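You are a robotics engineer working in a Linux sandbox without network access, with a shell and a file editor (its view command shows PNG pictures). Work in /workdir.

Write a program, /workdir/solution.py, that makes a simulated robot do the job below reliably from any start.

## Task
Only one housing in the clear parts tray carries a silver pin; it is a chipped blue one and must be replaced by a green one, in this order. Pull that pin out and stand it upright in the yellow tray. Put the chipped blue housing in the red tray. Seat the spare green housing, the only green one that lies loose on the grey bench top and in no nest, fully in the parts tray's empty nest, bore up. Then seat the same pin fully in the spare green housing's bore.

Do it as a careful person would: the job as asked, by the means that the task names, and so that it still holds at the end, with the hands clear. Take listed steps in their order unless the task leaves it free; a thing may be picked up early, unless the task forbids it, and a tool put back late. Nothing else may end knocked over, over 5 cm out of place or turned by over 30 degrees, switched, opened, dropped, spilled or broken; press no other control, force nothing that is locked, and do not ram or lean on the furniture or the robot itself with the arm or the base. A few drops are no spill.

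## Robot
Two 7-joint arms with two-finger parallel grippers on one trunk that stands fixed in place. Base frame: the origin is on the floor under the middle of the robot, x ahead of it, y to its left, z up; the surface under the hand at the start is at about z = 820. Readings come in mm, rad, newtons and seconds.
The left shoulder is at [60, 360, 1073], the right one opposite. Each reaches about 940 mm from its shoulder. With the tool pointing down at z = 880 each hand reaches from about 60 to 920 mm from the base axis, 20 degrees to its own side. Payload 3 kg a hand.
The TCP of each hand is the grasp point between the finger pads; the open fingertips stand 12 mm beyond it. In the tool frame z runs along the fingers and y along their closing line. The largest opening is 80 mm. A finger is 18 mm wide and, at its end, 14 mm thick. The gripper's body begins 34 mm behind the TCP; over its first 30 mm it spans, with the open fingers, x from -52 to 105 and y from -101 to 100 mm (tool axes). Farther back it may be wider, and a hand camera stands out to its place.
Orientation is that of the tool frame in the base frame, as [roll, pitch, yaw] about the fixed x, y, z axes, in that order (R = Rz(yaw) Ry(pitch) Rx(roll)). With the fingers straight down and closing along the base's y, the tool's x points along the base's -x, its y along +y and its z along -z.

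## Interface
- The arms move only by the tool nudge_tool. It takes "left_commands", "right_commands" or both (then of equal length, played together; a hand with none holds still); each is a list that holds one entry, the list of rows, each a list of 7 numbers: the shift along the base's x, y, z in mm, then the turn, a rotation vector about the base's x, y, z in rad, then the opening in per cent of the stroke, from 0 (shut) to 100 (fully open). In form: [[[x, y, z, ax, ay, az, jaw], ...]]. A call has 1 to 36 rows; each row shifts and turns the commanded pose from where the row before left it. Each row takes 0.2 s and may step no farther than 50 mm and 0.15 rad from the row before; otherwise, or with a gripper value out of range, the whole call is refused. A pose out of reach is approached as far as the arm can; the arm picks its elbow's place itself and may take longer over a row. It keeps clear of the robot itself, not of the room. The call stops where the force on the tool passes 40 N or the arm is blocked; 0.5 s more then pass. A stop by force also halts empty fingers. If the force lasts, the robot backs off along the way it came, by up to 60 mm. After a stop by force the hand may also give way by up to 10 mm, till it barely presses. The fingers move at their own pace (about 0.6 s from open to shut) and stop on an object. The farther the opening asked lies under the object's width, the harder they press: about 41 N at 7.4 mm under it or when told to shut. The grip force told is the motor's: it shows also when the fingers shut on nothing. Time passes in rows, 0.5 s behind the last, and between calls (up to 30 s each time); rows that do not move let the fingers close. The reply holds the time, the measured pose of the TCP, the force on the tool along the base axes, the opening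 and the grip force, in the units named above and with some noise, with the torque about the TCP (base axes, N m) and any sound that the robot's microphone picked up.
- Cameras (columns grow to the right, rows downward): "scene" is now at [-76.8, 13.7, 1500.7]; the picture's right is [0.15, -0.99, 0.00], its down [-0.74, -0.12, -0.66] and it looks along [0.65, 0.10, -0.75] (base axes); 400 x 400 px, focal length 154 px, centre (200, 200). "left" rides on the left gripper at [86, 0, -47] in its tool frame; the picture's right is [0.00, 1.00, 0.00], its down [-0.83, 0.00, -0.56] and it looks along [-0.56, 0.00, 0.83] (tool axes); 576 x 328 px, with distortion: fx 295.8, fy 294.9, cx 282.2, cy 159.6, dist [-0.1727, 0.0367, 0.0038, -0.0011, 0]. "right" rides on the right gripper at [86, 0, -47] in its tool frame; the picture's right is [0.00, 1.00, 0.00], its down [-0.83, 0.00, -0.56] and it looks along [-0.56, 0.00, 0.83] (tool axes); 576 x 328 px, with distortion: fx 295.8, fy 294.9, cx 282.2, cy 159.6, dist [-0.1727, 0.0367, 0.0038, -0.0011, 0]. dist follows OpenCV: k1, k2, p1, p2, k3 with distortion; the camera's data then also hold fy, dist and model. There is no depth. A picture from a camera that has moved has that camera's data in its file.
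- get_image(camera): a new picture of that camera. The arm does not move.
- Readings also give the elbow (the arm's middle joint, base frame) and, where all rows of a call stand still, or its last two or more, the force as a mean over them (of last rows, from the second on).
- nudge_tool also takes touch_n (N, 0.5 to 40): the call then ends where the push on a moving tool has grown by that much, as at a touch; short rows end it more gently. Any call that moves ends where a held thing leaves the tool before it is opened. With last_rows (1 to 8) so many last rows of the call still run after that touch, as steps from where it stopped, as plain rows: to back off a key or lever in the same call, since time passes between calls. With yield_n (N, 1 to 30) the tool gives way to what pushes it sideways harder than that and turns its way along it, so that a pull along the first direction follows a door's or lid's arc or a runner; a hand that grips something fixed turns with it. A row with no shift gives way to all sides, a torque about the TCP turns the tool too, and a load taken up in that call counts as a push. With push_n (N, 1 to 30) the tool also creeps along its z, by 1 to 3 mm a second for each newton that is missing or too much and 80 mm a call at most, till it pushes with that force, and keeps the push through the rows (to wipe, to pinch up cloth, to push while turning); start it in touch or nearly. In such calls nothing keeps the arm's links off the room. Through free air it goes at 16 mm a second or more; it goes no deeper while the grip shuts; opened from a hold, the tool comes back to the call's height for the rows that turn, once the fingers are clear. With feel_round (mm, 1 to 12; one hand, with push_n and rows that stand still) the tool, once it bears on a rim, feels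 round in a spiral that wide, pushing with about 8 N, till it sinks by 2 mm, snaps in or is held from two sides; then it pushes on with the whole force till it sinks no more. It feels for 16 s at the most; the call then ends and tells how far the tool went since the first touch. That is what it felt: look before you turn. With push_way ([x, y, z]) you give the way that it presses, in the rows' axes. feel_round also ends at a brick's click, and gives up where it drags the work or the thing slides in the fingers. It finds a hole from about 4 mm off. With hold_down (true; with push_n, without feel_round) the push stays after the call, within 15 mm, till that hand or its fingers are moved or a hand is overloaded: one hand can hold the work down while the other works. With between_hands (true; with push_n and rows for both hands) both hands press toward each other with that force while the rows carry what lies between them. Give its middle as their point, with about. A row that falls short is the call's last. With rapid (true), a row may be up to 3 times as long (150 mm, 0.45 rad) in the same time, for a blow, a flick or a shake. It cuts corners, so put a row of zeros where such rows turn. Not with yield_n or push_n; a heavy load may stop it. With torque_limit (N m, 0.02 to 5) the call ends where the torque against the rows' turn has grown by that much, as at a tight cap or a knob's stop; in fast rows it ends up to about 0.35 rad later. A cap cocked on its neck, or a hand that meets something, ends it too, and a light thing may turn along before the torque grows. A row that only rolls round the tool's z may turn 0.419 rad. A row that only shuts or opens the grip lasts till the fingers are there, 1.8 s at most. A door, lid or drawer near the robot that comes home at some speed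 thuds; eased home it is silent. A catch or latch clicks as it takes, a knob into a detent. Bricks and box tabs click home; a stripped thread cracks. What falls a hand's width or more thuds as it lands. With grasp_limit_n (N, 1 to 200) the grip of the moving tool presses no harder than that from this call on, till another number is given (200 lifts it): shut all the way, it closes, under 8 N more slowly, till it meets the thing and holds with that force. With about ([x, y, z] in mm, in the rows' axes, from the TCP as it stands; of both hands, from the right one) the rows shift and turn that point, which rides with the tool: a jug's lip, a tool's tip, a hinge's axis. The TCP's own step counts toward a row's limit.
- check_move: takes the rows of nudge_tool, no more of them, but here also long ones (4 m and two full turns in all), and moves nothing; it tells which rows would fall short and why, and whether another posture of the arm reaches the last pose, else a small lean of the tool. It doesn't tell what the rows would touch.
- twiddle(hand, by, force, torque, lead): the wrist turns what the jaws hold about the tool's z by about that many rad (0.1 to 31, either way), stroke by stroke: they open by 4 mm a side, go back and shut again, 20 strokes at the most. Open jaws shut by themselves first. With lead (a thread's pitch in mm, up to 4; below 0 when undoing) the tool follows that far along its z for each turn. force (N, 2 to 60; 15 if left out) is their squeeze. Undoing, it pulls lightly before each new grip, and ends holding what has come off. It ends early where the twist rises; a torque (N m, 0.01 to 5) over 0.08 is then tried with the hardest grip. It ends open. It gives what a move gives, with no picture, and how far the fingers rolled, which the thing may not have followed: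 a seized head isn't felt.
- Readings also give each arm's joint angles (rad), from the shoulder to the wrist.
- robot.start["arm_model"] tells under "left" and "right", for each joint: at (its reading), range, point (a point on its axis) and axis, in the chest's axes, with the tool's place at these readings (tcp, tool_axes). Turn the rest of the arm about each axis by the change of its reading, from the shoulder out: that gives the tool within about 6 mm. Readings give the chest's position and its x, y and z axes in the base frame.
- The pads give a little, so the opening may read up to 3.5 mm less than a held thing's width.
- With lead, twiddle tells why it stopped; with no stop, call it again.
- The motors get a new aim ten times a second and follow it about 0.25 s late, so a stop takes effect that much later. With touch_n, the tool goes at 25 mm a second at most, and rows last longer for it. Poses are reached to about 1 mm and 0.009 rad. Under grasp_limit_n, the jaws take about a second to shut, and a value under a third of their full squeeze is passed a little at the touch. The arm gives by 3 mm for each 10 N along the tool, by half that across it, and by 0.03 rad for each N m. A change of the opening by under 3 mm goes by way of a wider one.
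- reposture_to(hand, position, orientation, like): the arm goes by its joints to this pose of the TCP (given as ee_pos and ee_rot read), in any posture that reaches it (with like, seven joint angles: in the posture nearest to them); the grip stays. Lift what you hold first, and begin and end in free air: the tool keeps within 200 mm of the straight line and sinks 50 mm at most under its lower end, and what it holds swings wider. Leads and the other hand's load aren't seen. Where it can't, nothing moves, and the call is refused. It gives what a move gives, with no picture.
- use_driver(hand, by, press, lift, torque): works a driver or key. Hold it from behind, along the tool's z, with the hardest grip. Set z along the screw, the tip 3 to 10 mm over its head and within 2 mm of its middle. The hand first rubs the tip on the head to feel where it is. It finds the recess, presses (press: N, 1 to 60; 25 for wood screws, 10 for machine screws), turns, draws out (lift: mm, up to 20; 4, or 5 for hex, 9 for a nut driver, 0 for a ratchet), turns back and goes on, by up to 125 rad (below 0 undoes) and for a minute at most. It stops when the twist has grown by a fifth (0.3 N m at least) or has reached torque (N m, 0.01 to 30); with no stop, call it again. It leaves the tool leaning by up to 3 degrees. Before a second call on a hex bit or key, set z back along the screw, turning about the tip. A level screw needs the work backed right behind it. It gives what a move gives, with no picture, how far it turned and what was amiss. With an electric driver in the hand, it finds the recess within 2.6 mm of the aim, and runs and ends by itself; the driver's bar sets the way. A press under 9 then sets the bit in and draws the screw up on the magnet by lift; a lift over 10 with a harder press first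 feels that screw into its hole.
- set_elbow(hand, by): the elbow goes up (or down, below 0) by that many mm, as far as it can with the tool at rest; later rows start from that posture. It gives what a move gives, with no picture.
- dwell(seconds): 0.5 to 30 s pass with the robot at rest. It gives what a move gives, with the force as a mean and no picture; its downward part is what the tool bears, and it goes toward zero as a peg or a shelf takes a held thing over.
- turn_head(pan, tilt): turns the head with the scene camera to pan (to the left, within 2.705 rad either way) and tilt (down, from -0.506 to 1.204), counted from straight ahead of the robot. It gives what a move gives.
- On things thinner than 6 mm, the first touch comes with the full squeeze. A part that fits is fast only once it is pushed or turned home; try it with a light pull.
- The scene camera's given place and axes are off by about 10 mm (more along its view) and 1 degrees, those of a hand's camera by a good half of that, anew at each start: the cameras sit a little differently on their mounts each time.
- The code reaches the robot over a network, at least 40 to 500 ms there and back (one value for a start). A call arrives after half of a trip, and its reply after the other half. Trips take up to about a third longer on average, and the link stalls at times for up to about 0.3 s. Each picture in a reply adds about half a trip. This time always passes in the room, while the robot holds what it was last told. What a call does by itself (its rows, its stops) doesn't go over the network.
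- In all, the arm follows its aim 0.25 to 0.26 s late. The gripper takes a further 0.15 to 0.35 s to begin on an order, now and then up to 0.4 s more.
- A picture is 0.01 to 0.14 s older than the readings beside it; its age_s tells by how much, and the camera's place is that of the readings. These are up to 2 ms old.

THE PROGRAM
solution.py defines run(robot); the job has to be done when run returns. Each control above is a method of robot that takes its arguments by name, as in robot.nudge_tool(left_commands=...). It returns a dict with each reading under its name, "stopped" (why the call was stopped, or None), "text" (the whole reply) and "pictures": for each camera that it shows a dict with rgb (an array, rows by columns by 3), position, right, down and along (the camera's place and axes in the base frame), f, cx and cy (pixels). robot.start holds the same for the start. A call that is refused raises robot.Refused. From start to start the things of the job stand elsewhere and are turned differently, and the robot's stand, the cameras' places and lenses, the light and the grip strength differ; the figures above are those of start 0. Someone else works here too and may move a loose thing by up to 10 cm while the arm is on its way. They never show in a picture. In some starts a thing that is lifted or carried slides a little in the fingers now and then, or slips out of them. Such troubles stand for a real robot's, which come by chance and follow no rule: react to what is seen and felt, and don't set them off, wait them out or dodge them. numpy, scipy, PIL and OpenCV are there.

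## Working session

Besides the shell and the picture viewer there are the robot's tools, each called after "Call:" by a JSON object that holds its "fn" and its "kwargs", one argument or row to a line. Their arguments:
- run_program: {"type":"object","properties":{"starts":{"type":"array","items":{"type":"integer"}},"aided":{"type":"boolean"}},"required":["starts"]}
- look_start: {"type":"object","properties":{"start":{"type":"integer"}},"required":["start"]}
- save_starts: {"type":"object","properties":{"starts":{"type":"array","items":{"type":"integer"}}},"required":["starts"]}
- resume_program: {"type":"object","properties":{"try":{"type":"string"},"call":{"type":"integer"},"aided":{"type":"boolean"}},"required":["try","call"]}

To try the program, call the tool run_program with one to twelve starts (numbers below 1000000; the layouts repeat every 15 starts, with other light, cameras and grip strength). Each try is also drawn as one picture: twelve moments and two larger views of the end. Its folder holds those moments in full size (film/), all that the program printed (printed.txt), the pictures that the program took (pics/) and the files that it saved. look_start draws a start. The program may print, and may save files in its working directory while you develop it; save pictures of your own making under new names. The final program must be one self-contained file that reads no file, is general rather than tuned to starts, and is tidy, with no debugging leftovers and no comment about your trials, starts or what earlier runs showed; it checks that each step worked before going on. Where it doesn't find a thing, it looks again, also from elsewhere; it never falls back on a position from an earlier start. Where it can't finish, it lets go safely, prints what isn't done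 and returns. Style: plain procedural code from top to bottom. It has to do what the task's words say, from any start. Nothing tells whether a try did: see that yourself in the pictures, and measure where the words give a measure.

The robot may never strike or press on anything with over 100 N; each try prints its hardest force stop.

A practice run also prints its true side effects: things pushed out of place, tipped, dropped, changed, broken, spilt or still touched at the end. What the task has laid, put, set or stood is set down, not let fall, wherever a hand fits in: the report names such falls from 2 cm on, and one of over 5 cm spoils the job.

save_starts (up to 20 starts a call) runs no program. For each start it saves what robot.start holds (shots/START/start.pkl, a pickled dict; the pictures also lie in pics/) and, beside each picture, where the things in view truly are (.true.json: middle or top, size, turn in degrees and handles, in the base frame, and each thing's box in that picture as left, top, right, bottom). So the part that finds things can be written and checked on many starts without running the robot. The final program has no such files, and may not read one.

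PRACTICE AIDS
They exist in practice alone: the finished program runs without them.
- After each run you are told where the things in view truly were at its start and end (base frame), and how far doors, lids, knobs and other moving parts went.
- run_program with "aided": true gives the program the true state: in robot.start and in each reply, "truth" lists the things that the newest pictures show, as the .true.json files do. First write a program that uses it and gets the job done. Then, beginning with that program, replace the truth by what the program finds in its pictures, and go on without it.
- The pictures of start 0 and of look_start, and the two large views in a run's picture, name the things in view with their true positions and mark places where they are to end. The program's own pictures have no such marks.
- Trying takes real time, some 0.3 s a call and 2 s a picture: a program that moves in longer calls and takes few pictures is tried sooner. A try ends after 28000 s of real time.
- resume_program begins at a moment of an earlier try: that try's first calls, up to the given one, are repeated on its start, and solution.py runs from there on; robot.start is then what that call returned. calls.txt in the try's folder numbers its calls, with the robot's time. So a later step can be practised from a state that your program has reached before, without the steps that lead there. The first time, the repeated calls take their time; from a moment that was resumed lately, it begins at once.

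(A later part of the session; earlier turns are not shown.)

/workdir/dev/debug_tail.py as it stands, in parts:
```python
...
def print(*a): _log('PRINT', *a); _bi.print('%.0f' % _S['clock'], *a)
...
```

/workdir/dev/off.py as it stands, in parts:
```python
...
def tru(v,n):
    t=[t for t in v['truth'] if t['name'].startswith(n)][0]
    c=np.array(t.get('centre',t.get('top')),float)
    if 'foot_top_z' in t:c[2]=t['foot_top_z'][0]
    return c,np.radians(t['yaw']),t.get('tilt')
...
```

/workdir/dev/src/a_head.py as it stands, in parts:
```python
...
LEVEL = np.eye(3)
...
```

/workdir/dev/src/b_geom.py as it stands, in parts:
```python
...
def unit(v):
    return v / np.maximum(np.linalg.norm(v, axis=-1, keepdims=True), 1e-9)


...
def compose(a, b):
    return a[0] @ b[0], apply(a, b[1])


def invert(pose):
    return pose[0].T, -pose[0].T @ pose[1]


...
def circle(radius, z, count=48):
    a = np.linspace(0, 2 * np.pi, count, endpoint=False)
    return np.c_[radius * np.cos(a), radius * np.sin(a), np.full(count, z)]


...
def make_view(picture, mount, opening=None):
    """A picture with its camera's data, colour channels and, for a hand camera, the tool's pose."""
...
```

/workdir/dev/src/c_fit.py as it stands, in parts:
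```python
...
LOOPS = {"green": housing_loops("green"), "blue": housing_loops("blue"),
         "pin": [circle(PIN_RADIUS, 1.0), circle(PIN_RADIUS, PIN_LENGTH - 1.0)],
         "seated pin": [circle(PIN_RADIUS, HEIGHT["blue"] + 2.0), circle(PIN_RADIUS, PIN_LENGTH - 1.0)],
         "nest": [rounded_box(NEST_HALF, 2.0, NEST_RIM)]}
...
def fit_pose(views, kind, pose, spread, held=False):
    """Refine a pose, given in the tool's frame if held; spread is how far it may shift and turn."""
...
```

```bash
cd /workdir/runs; cat > ../dev/lg.sh <<'E'
#!/bin/sh
# lg.sh run pattern before after
grep -m1 -B${3:-0} -A${4:-30} -e "$2" /workdir/runs/$1/log.txt | sed -E 's/ chipp\[[^]]*\] y[-0-9.]* t[0-9]*//; s/ q \[[^]]*\]//; s/[a-z_]*>([a-z_]+>[a-z_]+) /\1 /;s/ +/ /g; s/; the commanded.*//' | cut -c1-${5:-170}
E
chmod +x ../dev/lg.sh; ../dev/lg.sh 008_start3 "seat_pin_in_green>pick>set_jaw" 0 46;  echo; ../dev/lg.sh 008_start11 "seat_pin_in_green>pick>set_jaw" 0 26
```

```text
#98 164.8 pick>set_jaw r 2 [401.4 -1.4 864.9] miss [-0.1 0.1 0.2] h46.5 l28.9 F [0.0, 0.3, 0.4] w 24.3 
#99 166.5 pick>move r 4 [400.7 -1. 893.4] miss [-0.7 0.4 -1.5] h46.5 l28.9 F [1.1, 0.0, 0.1] w 24.3 
#100 171.3 in_in_green>look_down_on>travel r 20 [830.2 -88.6 987.7] miss [ 2. -3.1 1.6] h19.7 l29.1 F [0.8, 0.4, 0.0] w 24.3 
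#101 PIC 31 look_at_nest>look_down_on short[831, -88, 970] y-91.0 t1 spare[871, -70, 897] y90.0 t0
 fit green x1 [870.5 -70.9 885.7] yaw -90.1 tilt 0.0 q 0.47 
#102 PIC 32 seat_pin_in_green>look_in_hand short[831, -88, 971] y-91.0 t1 spare[871, -70, 897] y90.0 t0
 fit pin x1 [830.6 -88.6 944.7] yaw -10.7 tilt 1.2 q 0.90 [-20. -0.1 37.4]
#103 173.9 lower>move r 3 [868.8 -68.7 962.7] miss [-2.3 2.1 -1.9] h19.6 l27.9 F [-1.0, -0.2, 0.3] w 24.3 
#104 PIC 33 lower>look_in_hand short[869, -69, 946] y-91.0 t1 spare[871, -70, 897] y90.0 t0
 fit pin x1 [868.7 -69.3 921.2] yaw -10.6 tilt 0.5 q 0.98 [-18.8 0. 36.1]
#105 175.4 seat_pin_in_green>settle>move r 1 [870.6 -69.7 954.3] miss [0.2 0.7 1.1] h19.6 l27.9 F [0.2, 0.8, -0.4] w 24.3 
#106 PIC 34 lower>look_in_hand short[871, -70, 937] y-91.0 t1 spare[871, -70, 897] y90.0 t0
 fit pin x1 [870.6 -70. 913.2] yaw -10.6 tilt 0.6 q 1.00 [-18.4 0. 35.7]
#107 177.0 seat_pin_in_green>settle>move r 1 [870. -70.7 948.5] miss [-0.2 -0. -0.7] h19.4 l28.5 F [-0.2, -0.4, -0.3] w 24.3 
#108 180.0 lower>press_down r 11 [870.3 -70.4 928.1] miss [0.3 0.3 7.1] h19.5 l28.5 F [0.4, 0.1, 0.6] w 24.3 11 (right hand): TOUCH
#109 PIC 35 lower>look_in_hand short[871, -70, 911] y-91.0 t0 spare[871, -71, 897] y90.0 t0
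 fit pin x1 [871.3 -70.5 884.9] yaw -10.7 tilt 1.8 q 0.59 [-19.3 0. 38. ]
 fit pin x1 [871.7 -70.5 904.7] yaw -10.7 tilt 8.4 q 0.79 
 fit pin x1 [862.9 -73.1 878.6] yaw -11.2 tilt 4.6 q 0.52 
 fit pin x1 [872. -70.1 881.9] yaw -11.1 tilt 4.3 q 0.50 
#110 198.3 seat_pin_in_green>lower r 2 [871.9 -70.5 927.9] miss [ 1.6 -0.1 -0.2] h20.8 l28.9 F [-1.0, 0.9, 6.7] w 24.3 ['the right tool went since the first touch: [1.2, 
#111 199.7 lower>press_down r 10 [872.2 -71.6 928. ] miss [ 0.3 -1.1 25.1] h20.8 l29.0 F [0.2, 0.4, 0.2] w 24.3 3 (right hand): TOUCH
#112 PIC 36 lower>look_in_hand short[873, -71, 911] y-90.0 t0 spare[873, -71, 897] y89.0 t0
 fit pin x1 [873.9 -70.7 906.2] yaw -9.8 tilt 8.1 q 0.87 [-8.1 -0.5 19.7]
#113 201.9 lower>move r 4 [871.8 -73.3 957.4] miss [-0.4 -1.7 -0.6] h20.5 l28.4 F [0.4, -0.1, -1.0] w 24.3 
#114 203.1 lower>move r 2 [866.1 -71.7 949. ] miss [0. 1.1 6.1] h21.0 l37.2 F [0.4, -0.5, 5.2] w 24.3 
#115 PIC 37 lower>look_in_hand short[869, -70, 932] y-89.0 t8 spare[873, -72, 897] y89.0 t0
 fit pin x1 [871.2 -70.1 915.1] yaw -9.5 tilt 4.7 q 0.59 [-15.7 -0.1 29.7]
 fit pin x1 [872.2 -69.8 909.1] yaw -9.8 tilt 8.1 q 0.98 
 fit pin x1 [872.5 -69.8 909.3] yaw -7.9 tilt 11.3 q 0.83 
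 fit pin x1 [872.2 -69.8 909.1] yaw -9.7 tilt 8.1 q 0.98 
#116 205.2 seat_pin_in_green>settle>move r 2 [869.3 -70.7 947.9] miss [-0.4 0.2 -4.2] h20.5 l29.2 F [1.4, 0.8, 3.1] w 24.3 
PRINT seating the pin in the spare housing: the hand does not reach its place
#117 206.8 in_in_green>look_down_on>travel r 3 [827.2 -86.6 984.7] miss [-1.1 -1.1 -1.7] h19.8 l28.7 F [-0.4, 0.0, -0.8] w 24.3 
#118 PIC 38 look_at_nest>look_down_on short[828, -86, 968] y-91.0 t1 spare[871, -73, 897] y90.0 t0
 fit green x1 [870.7 -72.7 885.7] yaw -90.1 tilt 0.0 q 0.46 
#119 PIC 39 seat_pin_in_green>look_in_hand short[828, -86, 968] y-91.0 t1 spare[871, -73, 897] y90.0 t0
 fit pin x1 [827.3 -86.8 942.3] yaw -10.7 tilt 0.6 q 0.86 [-19.9 -0. 36.8]
#120 209.3 lower>move r 3 [870.9 -69.9 964.2] miss [0.1 2.3 0.2] h20.1 l28.7 F [0.7, -0.5, -0.1] w 24.3 
#121 PIC 40 lower>look_in_hand short[872, -70, 947] y-91.0 t1 spare[871, -73, 897] y90.0 t0
 fit pin x1 [871.5 -70.6 923.3] yaw -10.8 tilt 0.2 q 1.00 [-18.6 -0. 35.5]
#122 210.9 seat_pin_in_green>settle>move r 1 [871.2 -72.8 952.6] miss [ 1.2 -0.6 0. ] h19.8 l28.9 F [0.1, 1.0, 0.0] w 24.3 
#123 211.9 seat_pin_in_green>settle>move r 1 [870.2 -72.4 953.1] miss [ 0.2 -0.2 0.5] h20.1 l28.6 F [0.3, 0.0, -1.0] w 24.3 
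#124 PIC 41 lower>look_in_hand short[871, -72, 936] y-91.0 t1 spare[871, -73, 897] y90.0 t0
 fit pin x1 [870.2 -72.8 912.5] yaw -10.9 tilt 0.1 q 0.93 [-18.7 0. 35.7]
#125 213.4 seat_pin_in_green>settle>move r 1 [870.1 -72.5 948. ] miss [-0.6 -0. -0.8] h19.8 l28.9 F [-1.0, 0.8, -1.1] w 24.3 
#126 214.6 seat_pin_in_green>settle>move r 1 [871.3 -72.7 947.7] miss [ 0.6 -0.2 -1.1] h20.1 l28.6 F [0.0, 0.8, -0.2] w 24.3 

#95 120.9 pick>set_jaw l 2 [592.2 191.3 863.3] miss [-0.1 -0.1 0. ] h-50.1 l28.9 F [-0.4, 0.0, 0.1] w 24.4 
#96 122.2 pick>move l 4 [592.4 191.3 892.3] miss [ 0.2 0. -1. ] h-49.9 l29.2 F [-0.7, 0.0, -0.8] w 24.4 
#97 125.8 in_in_green>look_down_on>travel l 11 [827.7 190.6 988.9] miss [0.9 1.6 2.1] h-12.7 l28.8 F [1.1, -0.1, -0.1] w 24.4 
#98 PIC 31 look_at_nest>look_down_on short[828, 190, 973] y-90.0 t0 spare[871, 179, 897] y90.0 t0
 fit green x1 [871. 178.9 887.3] yaw 90.1 tilt 0.0 q 0.47 
#99 PIC 32 seat_pin_in_green>look_in_hand short[828, 190, 973] y-90.0 t0 spare[871, 179, 897] y90.0 t0
 fit pin x1 [827.5 189.7 948.3] yaw 55.9 tilt 0.9 q 0.88 [-19.9 0.3 35.7]
#100 127.4 lower>move l 3 [871.8 178.9 963.2] miss [ 0. -0.7 -0.7] h-12.7 l28.3 F [-0.3, -0.5, 0.2] w 24.4 
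#101 PIC 33 lower>look_in_hand short[872, 179, 948] y-90.0 t1 spare[871, 179, 897] y90.0 t0
 fit pin x1 [871.8 178.1 923.7] yaw 55.7 tilt 0.2 q 0.95 [-18.7 0.2 34.6]
#102 129.2 seat_pin_in_green>settle>move l 1 [870.9 179.1 952.8] miss [-0.1 -0.5 -0. ] h-12.9 l27.6 F [-0.4, 0.2, -0.2] w 24.4 
#103 PIC 34 lower>look_in_hand short[871, 179, 937] y-90.0 t1 spare[871, 179, 897] y90.0 t0
 fit pin x1 [870.4 178.8 914.1] yaw 55.7 tilt 0.7 q 0.86 [-18.6 0.1 34.5]
#104 130.2 seat_pin_in_green>settle>move l 1 [870.5 179.4 948.5] miss [-0.6 -0. -0.1] h-12.7 l28.2 F [-0.6, -0.2, 0.2] w 24.4 
#105 131.0 seat_pin_in_green>settle>move l 1 [870.6 179.1 948.4] miss [-0.5 -0.3 -0.2] h-12.7 l28.2 F [-0.6, 0.8, -1.0] w 24.4 
#106 131.8 seat_pin_in_green>settle>move l 1 [871.8 179.1 949.4] miss [ 0.7 -0.3 0.8] h-12.9 l28.1 F [-0.1, 0.1, -0.8] w 24.4 
#107 132.6 seat_pin_in_green>settle>move l 1 [870.5 179.1 948.5] miss [-0.6 -0.3 -0.1] h-12.8 l28.7 F [0.1, 0.8, -0.1] w 24.4 
#108 135.3 lower>press_down l 11 [870.9 179.5 926.5] miss [0.4 0.4 5.5] h-12.8 l28.7 F [-0.3, 0.3, 0.4] w 24.4 11 (left hand): TOUCH
#109 PIC 35 lower>look_in_hand short[871, 179, 911] y-90.0 t0 spare[871, 179, 897] y90.0 t0
 fit pin x1 [870.8 178.9 884. ] yaw 55.9 tilt 2.1 q 0.51 [-20.7 0.4 37.5]
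 fit pin x1 [874.1 178.2 912. ] yaw 56.6 tilt 9.7 q 0.73 
 fit pin x1 [866. 181.5 889.8] yaw 54.1 tilt 6.9 q 0.64 
 fit pin x1 [872.1 178.8 883.1] yaw 55.1 tilt 3.9 q 0.53 
#110 153.0 seat_pin_in_green>lower l 2 [869.5 178. 926.4] miss [-1.4 -1.5 -0.1] h-10.9 l28.8 F [-0.2, 1.7, 7.0] w 24.4 ['the left tool went since the first touch: [-1.1, 
#111 154.2 lower>press_down l 12 [869.3 177.7 926.5] miss [-0.2 -0.3 30.1] h-10.9 l28.9 F [0.1, 0.2, 0.4] w 24.4 3 (left hand): TOUCH
#112 PIC 36 lower>look_in_hand short[870, 178, 911] y-88.0 t0 spare[870, 178, 897] y90.0 t0
 fit pin x1 [874.8 176.5 916.3] yaw 58.1 tilt 9.9 q 0.77 [-0.3 -0.4 11.6]
```

```bash
cd /workdir/runs; ../dev/lg.sh 008_start9 "slipped" 5 4; echo; ../dev/lg.sh 008_start10 "slipped" 16 4; echo; ../dev/lg.sh 008_start0 "no longer" 7 12; grep -h "fit \(green\|blue\|pin\) x1 .*\]$" 008_start9/log.txt 008_start10/log.txt | cut -c9- | head -30
```

```text
#98 137.3 seat_pin_in_green>settle>move l 1 [592.1 42.6 870. ] miss [-0.3 -0.3 -0.2] h-49.6 l29.1 F [0.2, 0.4, 0.1] w 37.2 
#99 138.5 pick>move l 3 [593.4 43.5 864.3] miss [1. 0.6 0.1] h-50.1 l29.0 F [0.3, -0.6, -0.7] w 37.2 
#100 140.0 pick>set_jaw l 2 [593.5 43.4 864.5] miss [ 0.1 -0.1 0.2] h-50.1 l29.1 F [0.9, -0.5, -0.2] w 24.4 
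#101 141.4 pick>move l 4 [593.4 44.2 894.3] miss [-0.1 0.8 -0.2] h-50.1 l29.0 F [0.6, 0.1, -0.6] w 24.4 
#102 143.4 in_in_green>look_down_on>travel l 11 [661.4 43.4 973.8] miss [-167.8 -2.7 -13.4] h-41.9 l28.3 F [0.3, -0.6, -0.8] w 0.0 7 (left hand): the held thing left the 
PRINT seating the pin in the spare housing: the pin slipped out of the fingers
#103 148.0 reen>pick>locate>park>travel l 20 [ 399.5 541.3 1130.5] miss [-0.6 1.7 0.3] h60.2 l-0.0 F [-0.2, 0.3, 0.2] w 0.0 
#104 PIC 33 eat_pin_in_green>locate>look_over_bench short[584, 30, 837] y-40.0 t90 spare[870, 29, 897] y-90.0 t0
PRINT seating the pin in the spare housing: the pin was not found
#105 PIC 34 eat_pin_in_green>locate>look_over_bench short[584, 30, 837] y-40.0 t90 spare[870, 29, 897] y-90.0 t0

#56 PIC 19 st>pick>find_on_bench>look_from_above short[589, 143, 848] y-123.0 t0 spare[280, 219, 830] y127.0 t0
 fit green x1 [278.5 219.1 820. ] yaw 127.6 tilt 0.0 q 0.97 
#57 check_move every row is in reach
#58 110.3 pick>travel l 36 [509.9 69. 974.8] miss [ 0.2 -0.1 0.3] h-169.5 l28.7 F [0.8, -1.2, 0.3] w 52.8 
#59 113.2 pick>travel l 10 [276.2 219.3 880.7] miss [-2.1 -0.2 -0.6] h-169.7 l28.9 F [-0.5, 0.0, -0.5] w 52.8 
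#60 PIC 20 pick>look_again short[589, 143, 848] y-123.0 t0 spare[280, 219, 830] y127.0 t0
 fit green x1 [280.5 218.8 820. ] yaw 127.6 tilt 0.0 q 0.77 
#61 115.0 seat_green_in_nest>settle>move l 1 [281.2 219.3 867.3] miss [0.7 0.2 0.3] h-170.0 l28.9 F [-1.1, -0.9, 0.1] w 52.8 
#62 116.7 pick>move l 4 [281.5 218.9 847.7] miss [ 1. -0.2 -0.3] h-169.7 l28.7 F [-0.4, 0.2, -0.2] w 52.8 
#63 PIC 21 pick>look_again short[589, 143, 848] y-123.0 t0 spare[280, 219, 830] y127.0 t0
 fit green x1 [280.5 218.9 820. ] yaw 127.3 tilt 0.0 q 0.67 
#64 118.6 seat_green_in_nest>settle>move l 1 [280.4 219.8 847.5] miss [-0.4 0.3 0.4] h-169.6 l29.2 F [0.0, 0.4, -0.4] w 52.8 
#65 120.2 pick>move l 4 [281.6 219.9 841.4] miss [0.8 0.4 0.3] h-170.5 l28.8 F [-0.1, 0.2, 0.0] w 52.8 
#66 122.4 pick>set_jaw l 2 [281.5 219.9 841.4] miss [-0.1 0. 0. ] h-170.5 l28.8 F [0.4, 0.1, 0.0] w 40.1 
#67 124.1 pick>move l 4 [281.1 218.8 871.2] miss [-0.4 -1.1 -0.2] h-169.6 l29.0 F [0.1, -0.4, -1.3] w 40.1 
#68 126.2 een_in_nest>look_down_on>travel l 36 [330.2 187. 951.5] miss [-180.3 117.8 0.4] h-169.4 l29.2 F [1.8, -0.7, 0.2] w 0.0 7 (left hand): the held thing left the to
PRINT seating the spare housing in the nest: the spare housing slipped out of the fingers
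#69 134.3 nest>pick>locate>park>travel l 36 [ 409.1 498.3 1120.4] miss [-1.3 0.6 -1.1] h59.7 l-0.0 F [0.1, -0.4, 0.5] w 0.0 
#70 135.5 nest>pick>locate>park>travel l 1 [ 400.3 541. 1129. ] miss [ 1.2 -0.2 0.5] h59.8 l0.1 F [-0.4, -1.4, -0.7] w 0.0 
#71 PIC 22 at_green_in_nest>locate>look_over_bench short[589, 143, 848] y-123.0 t0 spare[275, 215, 830] y131.0 t0
PRINT seating the spare housing in the nest: the spare housing was not found

#55 PIC 19 st>pick>find_on_bench>look_from_above short[451, 165, 849] y-120.0 t1 spare[277, 145, 830] y-66.0 t0
 fit green x1 [276.5 145.1 820. ] yaw 114.4 tilt 0.0 q 0.96 
#56 check_move every row is in reach
#57 92.8 pick>travel l 36 [511.6 69. 975.1] miss [-0.6 -0.2 0.4] h-178.2 l27.8 F [-0.7, 0.2, -0.5] w 52.3 
#58 95.4 pick>travel l 10 [276.6 144.9 881.7] miss [ 0.1 -0.1 0.1] h-171.6 l28.9 F [-0.5, -0.3, 0.4] w 52.3 
#59 PIC 20 pick>look_again short[451, 165, 849] y-120.0 t1 spare[311, 200, 830] y-62.0 t0
 fit green x1 [285.8 157.1 820. ] yaw 115.1 tilt 0.0 q 0.03 
PRINT seating the spare housing in the nest: the spare housing is no longer where it was
#60 103.7 >locate>look_from_above>travel l 36 [511.6 69.8 974.1] miss [ 0.7 1.1 -0.1] h1.5 l0.6 F [0.1, 0.3, 0.3] w 52.3 
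#61 106.4 >locate>look_from_above>travel l 10 [ 370.2 103.5 1010.6] miss [-0.7 -0.2 1.5] h-39.9 l-5.2 F [0.2, -0.1, -0.3] w 52.3 
#62 PIC 21 st>pick>find_on_bench>look_from_above short[451, 165, 849] y-120.0 t1 spare[311, 200, 830] y-62.0 t0
 fit green x1 [311. 200.3 820. ] yaw 117.6 tilt 0.0 q 0.97 
#63 check_move every row is in reach
#64 115.0 pick>travel l 36 [511.8 67.4 973.1] miss [ 0.4 -0.9 -1.7] h-175.0 l27.6 F [0.8, 0.2, 0.4] w 52.3 
#65 117.7 pick>travel l 10 [310.6 199.4 879.7] miss [-0.6 0.8 0.1] h-168.3 l28.8 F [-0.6, -0.2, 1.0] w 52.3 
#66 PIC 22 pick>look_again short[451, 165, 849] y-120.0 t1 spare[311, 200, 830] y-62.0 t0
 fit green x1 [312.2 200.3 820. ] yaw 117.6 tilt 0.0 q 0.79 
#67 118.9 seat_green_in_nest>settle>move l 1 [311.7 200.8 867.4] miss [0.7 0.7 0.4] h-168.2 l29.0 F [0.6, -0.5, -0.1] w 52.3 
#68 120.3 pick>move l 4 [310.9 199.5 847.8] miss [-0.1 -0.6 -0.2] h-168.2 l29.0 F [0.4, -0.2, -0.4] w 52.3 
#69 PIC 23 pick>look_again short[451, 165, 849] y-120.0 t1 spare[311, 200, 830] y-62.0 t0
fit pin x1 [591.9  45.6 837.9] yaw -34.4 tilt 1.0 q 0.82 [-19.7   0.   36.4]
fit pin x1 [592.5  45.5 823.4] yaw -34.6 tilt 1.0 q 0.74 [-19.   -0.1  35.9]
fit pin x1 [592.2  43.4 834.3] yaw -34.7 tilt 3.1 q 0.82 [-18.5  -0.1  35.3]
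fit pin x1 [592.4  43.3 824.3] yaw -34.6 tilt 3.2 q 0.82 [-18.8  -0.2  35.6]
fit blue x1 [ 591.6 -237.1  836.5] yaw 59.8 tilt 0.9 q 0.88 [-14.7  -0.3  24.1]
fit blue x1 [ 592.7 -237.2  824.3] yaw 59.8 tilt 0.4 q 0.78 [-14.7  -0.2  24.3]
fit green x1 [826.8  47.6 965. ] yaw -89.9 tilt 1.9 q 0.76 [-10.9  -0.2  17.6]
fit green x1 [871.6  28.  905.8] yaw -90.0 tilt 1.1 q 0.92 [-10.8  -0.2  17.7]
fit green x1 [871.   28.8 898. ] yaw -89.9 tilt 0.1 q 0.91 [-10.8  -0.2  17.6]
fit green x1 [870.1  29.2 887.7] yaw -90.2 tilt 0.2 q 0.89 [-11.   -0.2  17.8]
fit pin x1 [588.  143.3 839.2] yaw -74.9 tilt 0.6 q 0.68 [-18.1   0.1  34.2]
fit pin x1 [588.2 142.7 824.3] yaw -75.7 tilt 3.6 q 0.74 [-17.5  -0.   34.1]
fit blue x1 [ 591.4 -134.9  839. ] yaw 53.7 tilt 2.4 q 0.89 [-11.9  -0.   22.6]
fit blue x1 [ 593.1 -135.3  824.8] yaw 53.1 tilt 1.7 q 0.80 [-11.9   0.   22.9]
```

```bash
cd /workdir/dev; cat >> off.py <<'E'
def load(d,n,m=None):
    r=pickle.load(open(f'/workdir/runs/{d}/p%03d.pkl'%n,'rb'));h=list(r['pictures'])[0]
    v=make_view(r['pictures'][h],np.zeros(6)) if h=='scene' else make_view(r['pictures'][h],r['mount'] if m is None else m,r['last'][h+'_gripper_width'])
    v['raw']=r['pictures'][h]['rgb'];v['truth']=r.get('truth');v['who']=r['who'];v['last']=r['last'];return v
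def pics(d): return range(1,len(glob.glob(f'/workdir/runs/{d}/p???.pkl'))+1)
E
cat > t12.py <<'E'
from off import *
V=[]
for d in('008_start0','008_start3','008_start11','008_start9','008_start10'):
    for n in list(pics(d))[:36]:
        v=load(d,n)
        if 'look_in_hand' in v['who'] and v['opening']<26:
            c,y,t=tru(v,'short')
            if t<=1 and (c[2]>908 or c[0]<700) and len([1 for u in V if u['d']==d])<5: v['d']=d;V.append(v)
print(len(V))
for r,z0,z1,r1 in [(12.5,1,47,12.5),(12.5,1.5,47,12.5),(12.5,2,47,12.5),(12.5,1.5,46.5,12.5),(12.5,0.3,47,12.5),(12.5,1,47.6,12.5),(12.5,1,47.5,12.2),(12.5,1,48,11.8)]:
    LOOPS['pin']=[circle(r,z0),circle(r1,z1)];o=[]
    for v in V:
        c,y,t=tru(v,'short');T=v['tool']
        p,q=fit_pose([v],'pin',compose(invert(T),(LEVEL,c)),[3,1,3,.015,.1,.05],held=True);w=compose(T,p)
        u=unit(T[0][:,0]*[1,1,0]);o.append([(w[1]-c)@u,(w[1]-c)[2],np.degrees(w[0][:,2]@u),q])
    print(r,z0,z1,r1,np.median(o,0),np.std(o,0))
E
python3 t12.py
```

```text
19
12.5 1 47 12.5 [-0.61  0.06 -0.54  0.83] [0.36 0.94 0.6  0.1 ]
12.5 1.5 47 12.5 [-0.55 -0.5  -0.82  0.85] [0.37 0.99 0.61 0.1 ]
12.5 2 47 12.5 [-0.46 -0.84 -1.17  0.85] [0.35 0.93 0.6  0.1 ]
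12.5 1.5 46.5 12.5 [-0.45 -0.53 -1.23  0.85] [0.4  1.09 0.65 0.09]
12.5 0.3 47 12.5 [-0.61  0.62 -0.12  0.83] [0.38 1.   0.61 0.1 ]
12.5 1 47.6 12.5 [-0.62  0.   -0.16  0.84] [0.37 0.93 0.6  0.1 ]
12.5 1 47.5 12.2 [-0.66 -0.25 -0.03  0.85] [0.37 1.08 0.65 0.09]
12.5 1 48 11.8 [-0.64 -0.14  0.56  0.87] [0.37 0.9  0.51 0.09]
```

```bash
cd /workdir/dev; ls; wc -l src/*; cat src/a_head.py src/b_geom.py
```

```text
base.py
build.sh
cam.py
debug_tail.py
explore2.py
kin.py
lg.sh
m.pkl
m2.pkl
m3.pkl
mont.py
off.py
res.py
slide.py
src
t1.py
t10.py
t11.py
t12.py
t2.py
t3.py
t4.py
t5.py
t6.py
t7.py
t8.py
t9.py
vis.py
   40 src/a_head.py
  180 src/b_geom.py
  181 src/c_fit.py
  162 src/d_move.py
  112 src/e_find.py
  221 src/f_job.py
  896 total
"""Replace the chipped blue housing in the parts tray by the spare green one, and move its pin over.

The nest lies at the edge of reach, so the hand works leaning, with its camera on the far side looking
straight down. Parts are measured by fitting their outlines to the hand camera's pictures, where they
lie and again in the fingers. Lengths are in mm, angles in rad, places in the base frame. A pose is a
pair (rotation matrix, position); a part's own origin is the middle of its foot.
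"""
import cv2
import numpy as np
from scipy.optimize import least_squares
from scipy.spatial.transform import Rotation

UP = np.array([0.0, 0.0, 1.0])
LEVEL = np.eye(3)

# The bench and the things on it.
BENCH_Z = 820.0
NEST_ABOVE_BENCH = 67.0
TRAY_SIZE, TRAY_HEIGHT, TRAY_FLOOR = (190.0, 125.0), 35.0, 4.0
PIN_RADIUS, PIN_LENGTH = 12.5, 48.0
FLANGE_HALF, FLANGE_CORNER, FLANGE_TOP = (28.85, 23.85), 8.0, 5.0
BOSS_RADIUS = {"green": 20.15, "blue": 18.1}
HEIGHT = {"green": 20.0, "blue": 23.0, "pin": PIN_LENGTH}
BORE_RADIUS = (13.6, 13.1)
NEST_HALF, NEST_RIM = (31.4, 26.4), 3.8
HUES = {"green": (68, 92), "blue": (108, 130), "yellow": (18, 34), "red": (172, 8)}

# The robot.
CAMERA_AT = np.array([85.9, 0.0, -47.5])
CAMERA_AXES = Rotation.from_euler("xyz", [-34.2, 0.0, 90.0], degrees=True).as_matrix()
MOUNT_SPREAD = np.array([4.0, 4.0, 4.0, 0.008, 0.008, 0.008])
SIDE = {"left": 1, "right": -1}
SHOULDER = np.array([60.0, 360.0, 1073.0])
PARK = np.array([400.0, 540.0, 1130.0])
ELBOW_UP = [0.3, 0.3, 0.0, 2.1, 0.0, 0.5, -3.0]
LEAN = np.radians(29)
TRAVEL_Z, CARRY_Z = 975.0, 930.0
GRIP_HEIGHT = {"green": 21.5, "blue": 23.0, "pin": 40.0}
GRIP_WIDTH = {"green": 39.3, "blue": 35.5, "pin": 24.3}
ATTEMPTS = 5


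# ---------------------------------------------------------------- geometry

def turn(rotvec):
    return cv2.Rodrigues(np.asarray(rotvec, float))[0]


def unit(v):
    return v / np.maximum(np.linalg.norm(v, axis=-1, keepdims=True), 1e-9)


def apart(a, b):
    """Distance between two places, seen from above."""
    return float(np.hypot(a[0] - b[0], a[1] - b[1]))


def at_height(place, z):
    return np.array([place[0], place[1], z], float)


def outward(heading):
    return np.array([np.cos(heading), np.sin(heading), 0.0])


def nearest_angle(angle, to, period=2 * np.pi):
    return to + (angle - to + period / 2) % period - period / 2


def yaw_of(rot):
    return float(np.arctan2(rot[1, 0], rot[0, 0]))


def tilt_of(rot):
    return float(np.arccos(np.clip(rot[2, 2], -1, 1)))


def apply(pose, points):
    return points @ pose[0].T + pose[1]


def compose(a, b):
    return a[0] @ b[0], apply(a, b[1])


def invert(pose):
    return pose[0].T, -pose[0].T @ pose[1]


def grid(*axes):
    return np.stack(np.meshgrid(*axes, indexing="ij"), -1).reshape(-1, len(axes))


def span(half, step):
    return np.linspace(-half, half, 2 * round(half / step) + 1)


def circle(radius, z, count=48):
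    a = np.linspace(0, 2 * np.pi, count, endpoint=False)
    return np.c_[radius * np.cos(a), radius * np.sin(a), np.full(count, z)]


def rounded_box(half, radius, z):
    arcs = []
    for k, signs in enumerate(((1, 1), (-1, 1), (-1, -1), (1, -1))):
        a = (k + np.linspace(0, 1, 5)) * np.pi / 2
        arcs.append(signs * (np.array(half) - radius) + radius * np.c_[np.cos(a), np.sin(a)])
    loop = np.vstack([np.vstack([arc, np.linspace(arc[-1], arcs[(k + 1) % 4][0], 14)[1:-1]])
                      for k, arc in enumerate(arcs)])
    return np.c_[loop, np.full(len(loop), z)]


def in_hull(corners, points):
    hull = cv2.convexHull(corners.astype(np.float32))[:, 0]
    side = np.roll(hull, -1, 0) - hull
    inward = np.c_[-side[:, 1], side[:, 0]]
    return (points @ inward.T >= (hull * inward).sum(1)).all(-1)


# ---------------------------------------------------------------- pictures

def make_view(picture, mount, opening=None):
    """A picture with its camera's data, colour channels and, for a hand camera, the tool's pose."""
    u, _, vt = np.linalg.svd(np.column_stack([picture["right"], picture["down"], picture["along"]]))
    axes, position = u @ vt, np.array(picture["position"], float)
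    rgb = cv2.GaussianBlur(picture["rgb"].astype(np.float32), (0, 0), 0.7)
    red, green, blue = cv2.split(rgb)
    tool = axes @ CAMERA_AXES.T
    return {"axes": axes, "position": position, "mount": mount, "opening": opening,
            "tool": (tool, position - tool @ CAMERA_AT),
            "focal": np.array([picture["f"], picture.get("fy", picture["f"])]),
            "centre": np.array([picture["cx"], picture["cy"]]), "dist": picture.get("dist", np.zeros(5)),
            "rgb": rgb, "hsv": cv2.cvtColor(rgb.round().astype(np.uint8), cv2.COLOR_RGB2HSV),
            "green": green - red, "blue": blue - (red + green) / 2,
            "pad": -rgb.mean(2), "nest": rgb.min(2)}


def eye(view):
    """The camera's pose, corrected by what is known about its mount."""
    return view["axes"] @ turn(view["mount"][3:]), view["position"] + view["axes"] @ view["mount"][:3]


def flatten(view, points):
    """Where points fall in a picture without distortion, of focal length 1."""
    axes, place = eye(view)
    q = (points - place) @ axes
    return q[..., :2] / np.maximum(q[..., 2:], 1.0)


def project(view, points):
    q = flatten(view, points)
    x, y = q[..., 0], q[..., 1]
    k1, k2, p1, p2, k3 = view["dist"]
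    r = x * x + y * y
    gain = 1 + r * (k1 + r * (k2 + r * k3))
    bent = np.stack([x * gain + 2 * p1 * x * y + p2 * (r + 2 * x * x),
                     y * gain + p1 * (r + 2 * y * y) + 2 * p2 * x * y], -1)
    return np.clip(bent * view["focal"] + view["centre"], -9999, 9999)


def sample(image, pixels):
    """The image's values at pixels given as rows x columns x 2."""
    pixels = pixels.astype(np.float32)
    return cv2.remap(image, pixels[..., 0], pixels[..., 1], cv2.INTER_LINEAR, borderMode=cv2.BORDER_REPLICATE)


def in_sight(view, points):
    """Which points lie inside the picture and not behind the fingers."""
    pixels = project(view, points)
    seen = ((pixels > 3) & (pixels < np.array(view["rgb"].shape[1::-1]) - 4)).all(-1)
    if view["opening"] is not None:
        spots = flatten(view, points)
        for profile in ([(-1, 13), (16, 13), (-1, -9), (16, -9)], [(6, -6), (20, -6), (10, -40), (30, -40)]):
            for side in (1, -1):
                finger = [(x, side * (view["opening"] / 2 + y), z) for x in (-11, 11) for y, z in profile]
                seen &= ~in_hull(flatten(view, apply(view["tool"], np.array(finger))), spots)
    return seen


def colour_at(view, colour, points):
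    """For points given as rows x columns x 3: 1 where the colour shows, -1 where not, 0 out of sight."""
    hue, saturation, value = cv2.split(view["hsv"])
    low, high = HUES[colour]
    mask = ((hue.astype(int) - low) % 180 <= (high - low) % 180) & (saturation > 100) & (value > 25)
    return sample(2 * mask.astype(np.float32) - 1, project(view, points)) * in_sight(view, points)


def plane(middle, half, step):
    """A level square of points: rows run along x, columns along y."""
    steps = span(half, step)
    return (middle + grid(steps, steps, [0.0])).reshape(len(steps), len(steps), 3)


def colour_spots(view, colour, middle, half, least=0.35):
    """Places on the level of middle where a housing-sized patch of the colour shows, fullest first."""
    points = plane(middle, half, 3.0)
    disc = cv2.getStructuringElement(cv2.MORPH_ELLIPSE, (21, 21)).astype(np.float32)
    share = cv2.filter2D(np.maximum(colour_at(view, colour, points), 0), -1, disc / disc.sum())
    share = cv2.GaussianBlur(share, (0, 0), 1.5)
    spots = []
    while share.max() > least:
        spot = points[np.unravel_index(share.argmax(), share.shape)]
        share[np.linalg.norm(points - spot, axis=2) < 52] = 0
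        spots.append(spot)
    return spots


def tray_in_view(view, colour, middle, half):
    """The middle and the yaw of the coloured tray, or None."""
    points = plane(at_height(middle, BENCH_Z + TRAY_HEIGHT), half, 4.0)
    shown = colour_at(view, colour, points)
    offsets = plane(np.zeros(3), 116.0, 4.0)
    best = (0.0, None, None)
    for yaw in np.radians(np.arange(0, 180, 4)):
        inside = (np.abs(offsets @ turn(UP * yaw))[..., :2] < np.array(TRAY_SIZE) / 2).all(-1)
        score = cv2.filter2D(shown, -1, np.float32(inside / inside.sum()), borderType=cv2.BORDER_CONSTANT)
        score = cv2.GaussianBlur(score, (0, 0), 1.0)
        if score.max() > best[0]:
            best = (score.max(), points[np.unravel_index(score.argmax(), score.shape)], yaw)
    return (at_height(best[1], BENCH_Z + TRAY_FLOOR), best[2]) if best[0] > 0.3 else None
```

```bash
cd /workdir/dev; cat src/c_fit.py
```

```text
# ---------------------------------------------------------------- fitting outlines

def housing_loops(kind):
    top = HEIGHT[kind]
    return [rounded_box(FLANGE_HALF, FLANGE_CORNER, 1.2), rounded_box(FLANGE_HALF, FLANGE_CORNER, FLANGE_TOP),
            circle(BOSS_RADIUS[kind], FLANGE_TOP), circle(BOSS_RADIUS[kind], top - 0.4),
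            circle(BORE_RADIUS[0], top - 0.7), circle(BORE_RADIUS[1], 1.2)]


LOOPS = {"green": housing_loops("green"), "blue": housing_loops("blue"),
         "pin": [circle(PIN_RADIUS, 1.0), circle(PIN_RADIUS, PIN_LENGTH - 1.0)],
         "seated pin": [circle(PIN_RADIUS, HEIGHT["blue"] + 2.0), circle(PIN_RADIUS, PIN_LENGTH - 1.0)],
         "nest": [rounded_box(NEST_HALF, 2.0, NEST_RIM)]}


def normals_of(curve, closed=True):
    along = np.roll(curve, -1, 0) - np.roll(curve, 1, 0) if closed else np.gradient(curve, axis=0)
    return unit(np.c_[along[:, 1], -along[:, 0]])


def covers(loops, spots):
    """Which spots of a flat picture a part covers, given its loops in that picture."""
    covered = in_hull(np.vstack(loops[:2]), spots)
    if len(loops) > 2:
        covered |= in_hull(np.vstack(loops[2:4]), spots)
        covered &= ~(in_hull(loops[4], spots) & in_hull(loops[5], spots))
    return covered


def pad_outline(view, pose):
    """The borders between a black finger pad and the light finger or the background."""
    lines = [np.linspace(a, b, 10) for a, b in (((8.8, 9.3, -3.5), (8.8, 9.3, 7.0)),
                                                ((8.8, 2.5, 9.4), (8.8, 7.0, 9.4)),
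                                                ((6.3, 8.1, -6.0), (1.8, 8.1, -6.0)))]
    points = np.vstack(lines)
    normals = np.vstack([normals_of(project(view, apply(pose, line)), False) for line in lines])
    away = project(view, apply(pose, points)) - project(view, apply(pose, np.array([8.8, 3.0, 0.0])))
    return points, normals * np.sign((normals * away).sum(1, keepdims=True))


def outline(view, kind, pose):
    """The points of a part, in its own frame, that should show as edges, and their outward normals."""
    if kind == "pad":
        return pad_outline(view, pose)
    loops = [flatten(view, apply(pose, loop)) for loop in LOOPS[kind]]
    points, spots = np.vstack(LOOPS[kind]), np.vstack(loops)
    normals = np.vstack([normals_of(loop) for loop in loops])
    if kind == "nest":
        side = np.ones(len(points))
    else:
        close, wide = [covers(loops, spots - gap * normals) * 1.0 - covers(loops, spots + gap * normals)
                       for gap in (0.0006, 0.008)]
        side = close * (close == wide)
    if kind.endswith("pin"):
        seen_from = apply(invert(pose), eye(view)[1])
        side[:len(side) // 2] *= kind == "pin"
        side[(points[:, 2] > PIN_LENGTH - 2) & (seen_from[2] > PIN_LENGTH)] = 1
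        off_axis = np.hypot(*seen_from[:2])
        for way in (1, -1) if off_axis > 1.5 * PIN_RADIUS else ():
            flank = outward(np.arctan2(seen_from[1], seen_from[0]) + way * np.arccos(PIN_RADIUS / off_axis))
            line = PIN_RADIUS * flank + np.outer(np.linspace(points[0, 2] + 2, PIN_LENGTH - 4, 14), UP)
            points, side = np.vstack([points, line]), np.r_[side, np.ones(len(line))]
            normals = np.vstack([normals, normals_of(flatten(view, apply(pose, line)), False)])
    keep = (side != 0) & in_sight(view, apply(pose, points))
    return points[keep], normals[keep] * side[keep, None]


def edge_strength(view, kind, pixels, normals):
    """How strongly the kind's edge shows at the pixels: a colour step, any step, or a white line."""
    if kind == "nest":
        inner, middle, outer = [sample(view[kind], pixels + gap * normals) for gap in (-2, 0, 2)]
        return middle - (inner + outer) / 2
    image = view["rgb"] if kind.endswith("pin") else view[kind]
    step = sample(image, pixels - 0.75 * normals) - sample(image, pixels + 0.75 * normals)
    return np.linalg.norm(step, axis=-1) if kind.endswith("pin") else step


def find_edges(view, kind, pixels, normals, reach):
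    """The best edge along each normal within reach (pixels), and a weight for it."""
    offsets = span(reach + 0.5, 0.5)
    strength = edge_strength(view, kind, pixels[:, None] + offsets[:, None] * normals[:, None], normals[:, None])
    inner = strength[:, 1:-1]
    score = inner * (inner >= strength[:, 2:]) * (inner > strength[:, :-2]) * np.exp(-(offsets[1:-1] / reach) ** 2)
    best, each = score.argmax(1) + 1, np.arange(len(pixels))
    a, b, c = strength[each, best - 1], strength[each, best], strength[each, best + 1]
    shift = offsets[best] + 0.5 * np.clip(0.5 * (a - c) / np.minimum(a - 2 * b + c, -1e-6), -1, 1)
    inside = ((pixels > 3) & (pixels < np.array(view["rgb"].shape[1::-1]) - 4)).all(1)
    return pixels + shift[:, None] * normals, inside * (score.max(1) > 2.5) * np.sqrt(np.clip(b / 16, 0, 1))


def shift_scores(view, kind, pose, shifts):
    """How well the part's outline meets edges after each of the shifts, from 0 to 1."""
    points, normals = outline(view, kind, pose)
    if len(points) < 10:
        return np.zeros(len(shifts))
    strength = edge_strength(view, kind, project(view, apply(pose, points) + shifts[:, None]), normals)
    return (np.maximum(strength, 0) / (np.abs(strength) + 12)).mean(1)


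def fit(views, parts, guess, spread, reaches=(4.0, 2.5, 1.5)):
    """Adjust numbers till the outlines of parts(view, numbers), a list of (kind, pose), meet the edges.

    Returns the numbers and the share of the outlines that lies on an edge.
    """
    numbers = guess = np.array(guess, float)

    def misses(trial):
        placed = [parts(view, trial) for view in views]
        return np.concatenate([((project(views[v], apply(placed[v][k][1], points)) - edges) * normals).sum(1)
                               for v, k, points, normals, edges, _ in marks])

    for reach in reaches:
        marks = []
        for v, view in enumerate(views):
            for k, (kind, pose) in enumerate(parts(view, numbers)):
                points, normals = outline(view, kind, pose)
                if len(points):
                    found = find_edges(view, kind, project(view, apply(pose, points)), normals, reach)
                    marks.append((v, k, points, normals, *found))
        if not marks:
            return numbers, 0.0
        weights = np.concatenate([mark[-1] for mark in marks])
        numbers = least_squares(lambda trial: np.r_[misses(trial) * weights, 0.3 * (trial - guess) / spread],
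                                numbers, loss="cauchy", f_scale=reach / 4, x_scale=spread, max_nfev=12).x
    return numbers, float(np.sum(weights * (np.abs(misses(numbers)) < 0.9)) / max(len(weights), 30))


def fit_pose(views, kind, pose, spread, held=False):
    """Refine a pose, given in the tool's frame if held; spread is how far it may shift and turn."""
    pivot = UP * HEIGHT.get(kind, 0.0) / 2

    def moved(numbers):
        rot = turn(numbers[3:]) @ pose[0]
        return rot, apply(pose, pivot) + numbers[:3] - rot @ pivot

    def parts(view, numbers):
        return [(kind, compose(view["tool"], moved(numbers)) if held else moved(numbers))]

    numbers, quality = fit(views, parts, np.zeros(6), np.array(spread, float))
    return moved(numbers), quality


def fit_standing(views, kind, place, reach, yaws=(0.0,), rise=0.01, tilt=1e-4):
    """The pose and quality of an upright part within reach of the place, starting from the best of the yaws."""
    shifts = grid(span(reach, 1.0), span(reach, 1.0), [0.0])
    scores = np.array([sum(shift_scores(view, kind, (turn(UP * yaw), place), shifts) for view in views)
                       for yaw in yaws])
    y, s = np.unravel_index(scores.argmax(), scores.shape)
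    return fit_pose(views, kind, (turn(UP * yaws[y]), place + shifts[s]), [5, 5, rise, tilt, tilt, 0.2])


def pads(view):
    half = view["opening"] / 2
    return [("pad", compose(view["tool"], (np.diag([1.0, side, 1.0]), np.array([0.0, side * half, 0.0]))))
            for side in (1, -1)]


def calibrate(views, housings=()):
    """Fit the mount that the views share to the fingers and to green housings that stand on one level.

    Returns that level and the quality of the fit.
    """
    mount = views[0]["mount"]
    if not housings:
        mount[:] = 0
        shifts = grid(*[span(15.0, 1.0)] * 3)
        scores = sum(shift_scores(view, *pad, -shifts @ view["axes"].T) for view in views for pad in pads(view))
        mount[:3] = shifts[scores.argmax()]

    def parts(view, numbers):
        mount[:] = numbers[:6]
        standing = [("green", (turn(UP * yaw), np.array([x, y, numbers[6]])))
                    for x, y, yaw in numbers[7:].reshape(-1, 3)]
        return pads(view) + standing

    guess = np.r_[mount, BENCH_Z + NEST_ABOVE_BENCH, [n for rot, pos in housings for n in (*pos[:2], yaw_of(rot))]]
    numbers, quality = fit(views, parts, guess, np.r_[MOUNT_SPREAD, 5.0, [5.0, 5.0, 0.2] * len(housings)])
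    mount[:] = numbers[:6]
    return numbers[6], quality
```

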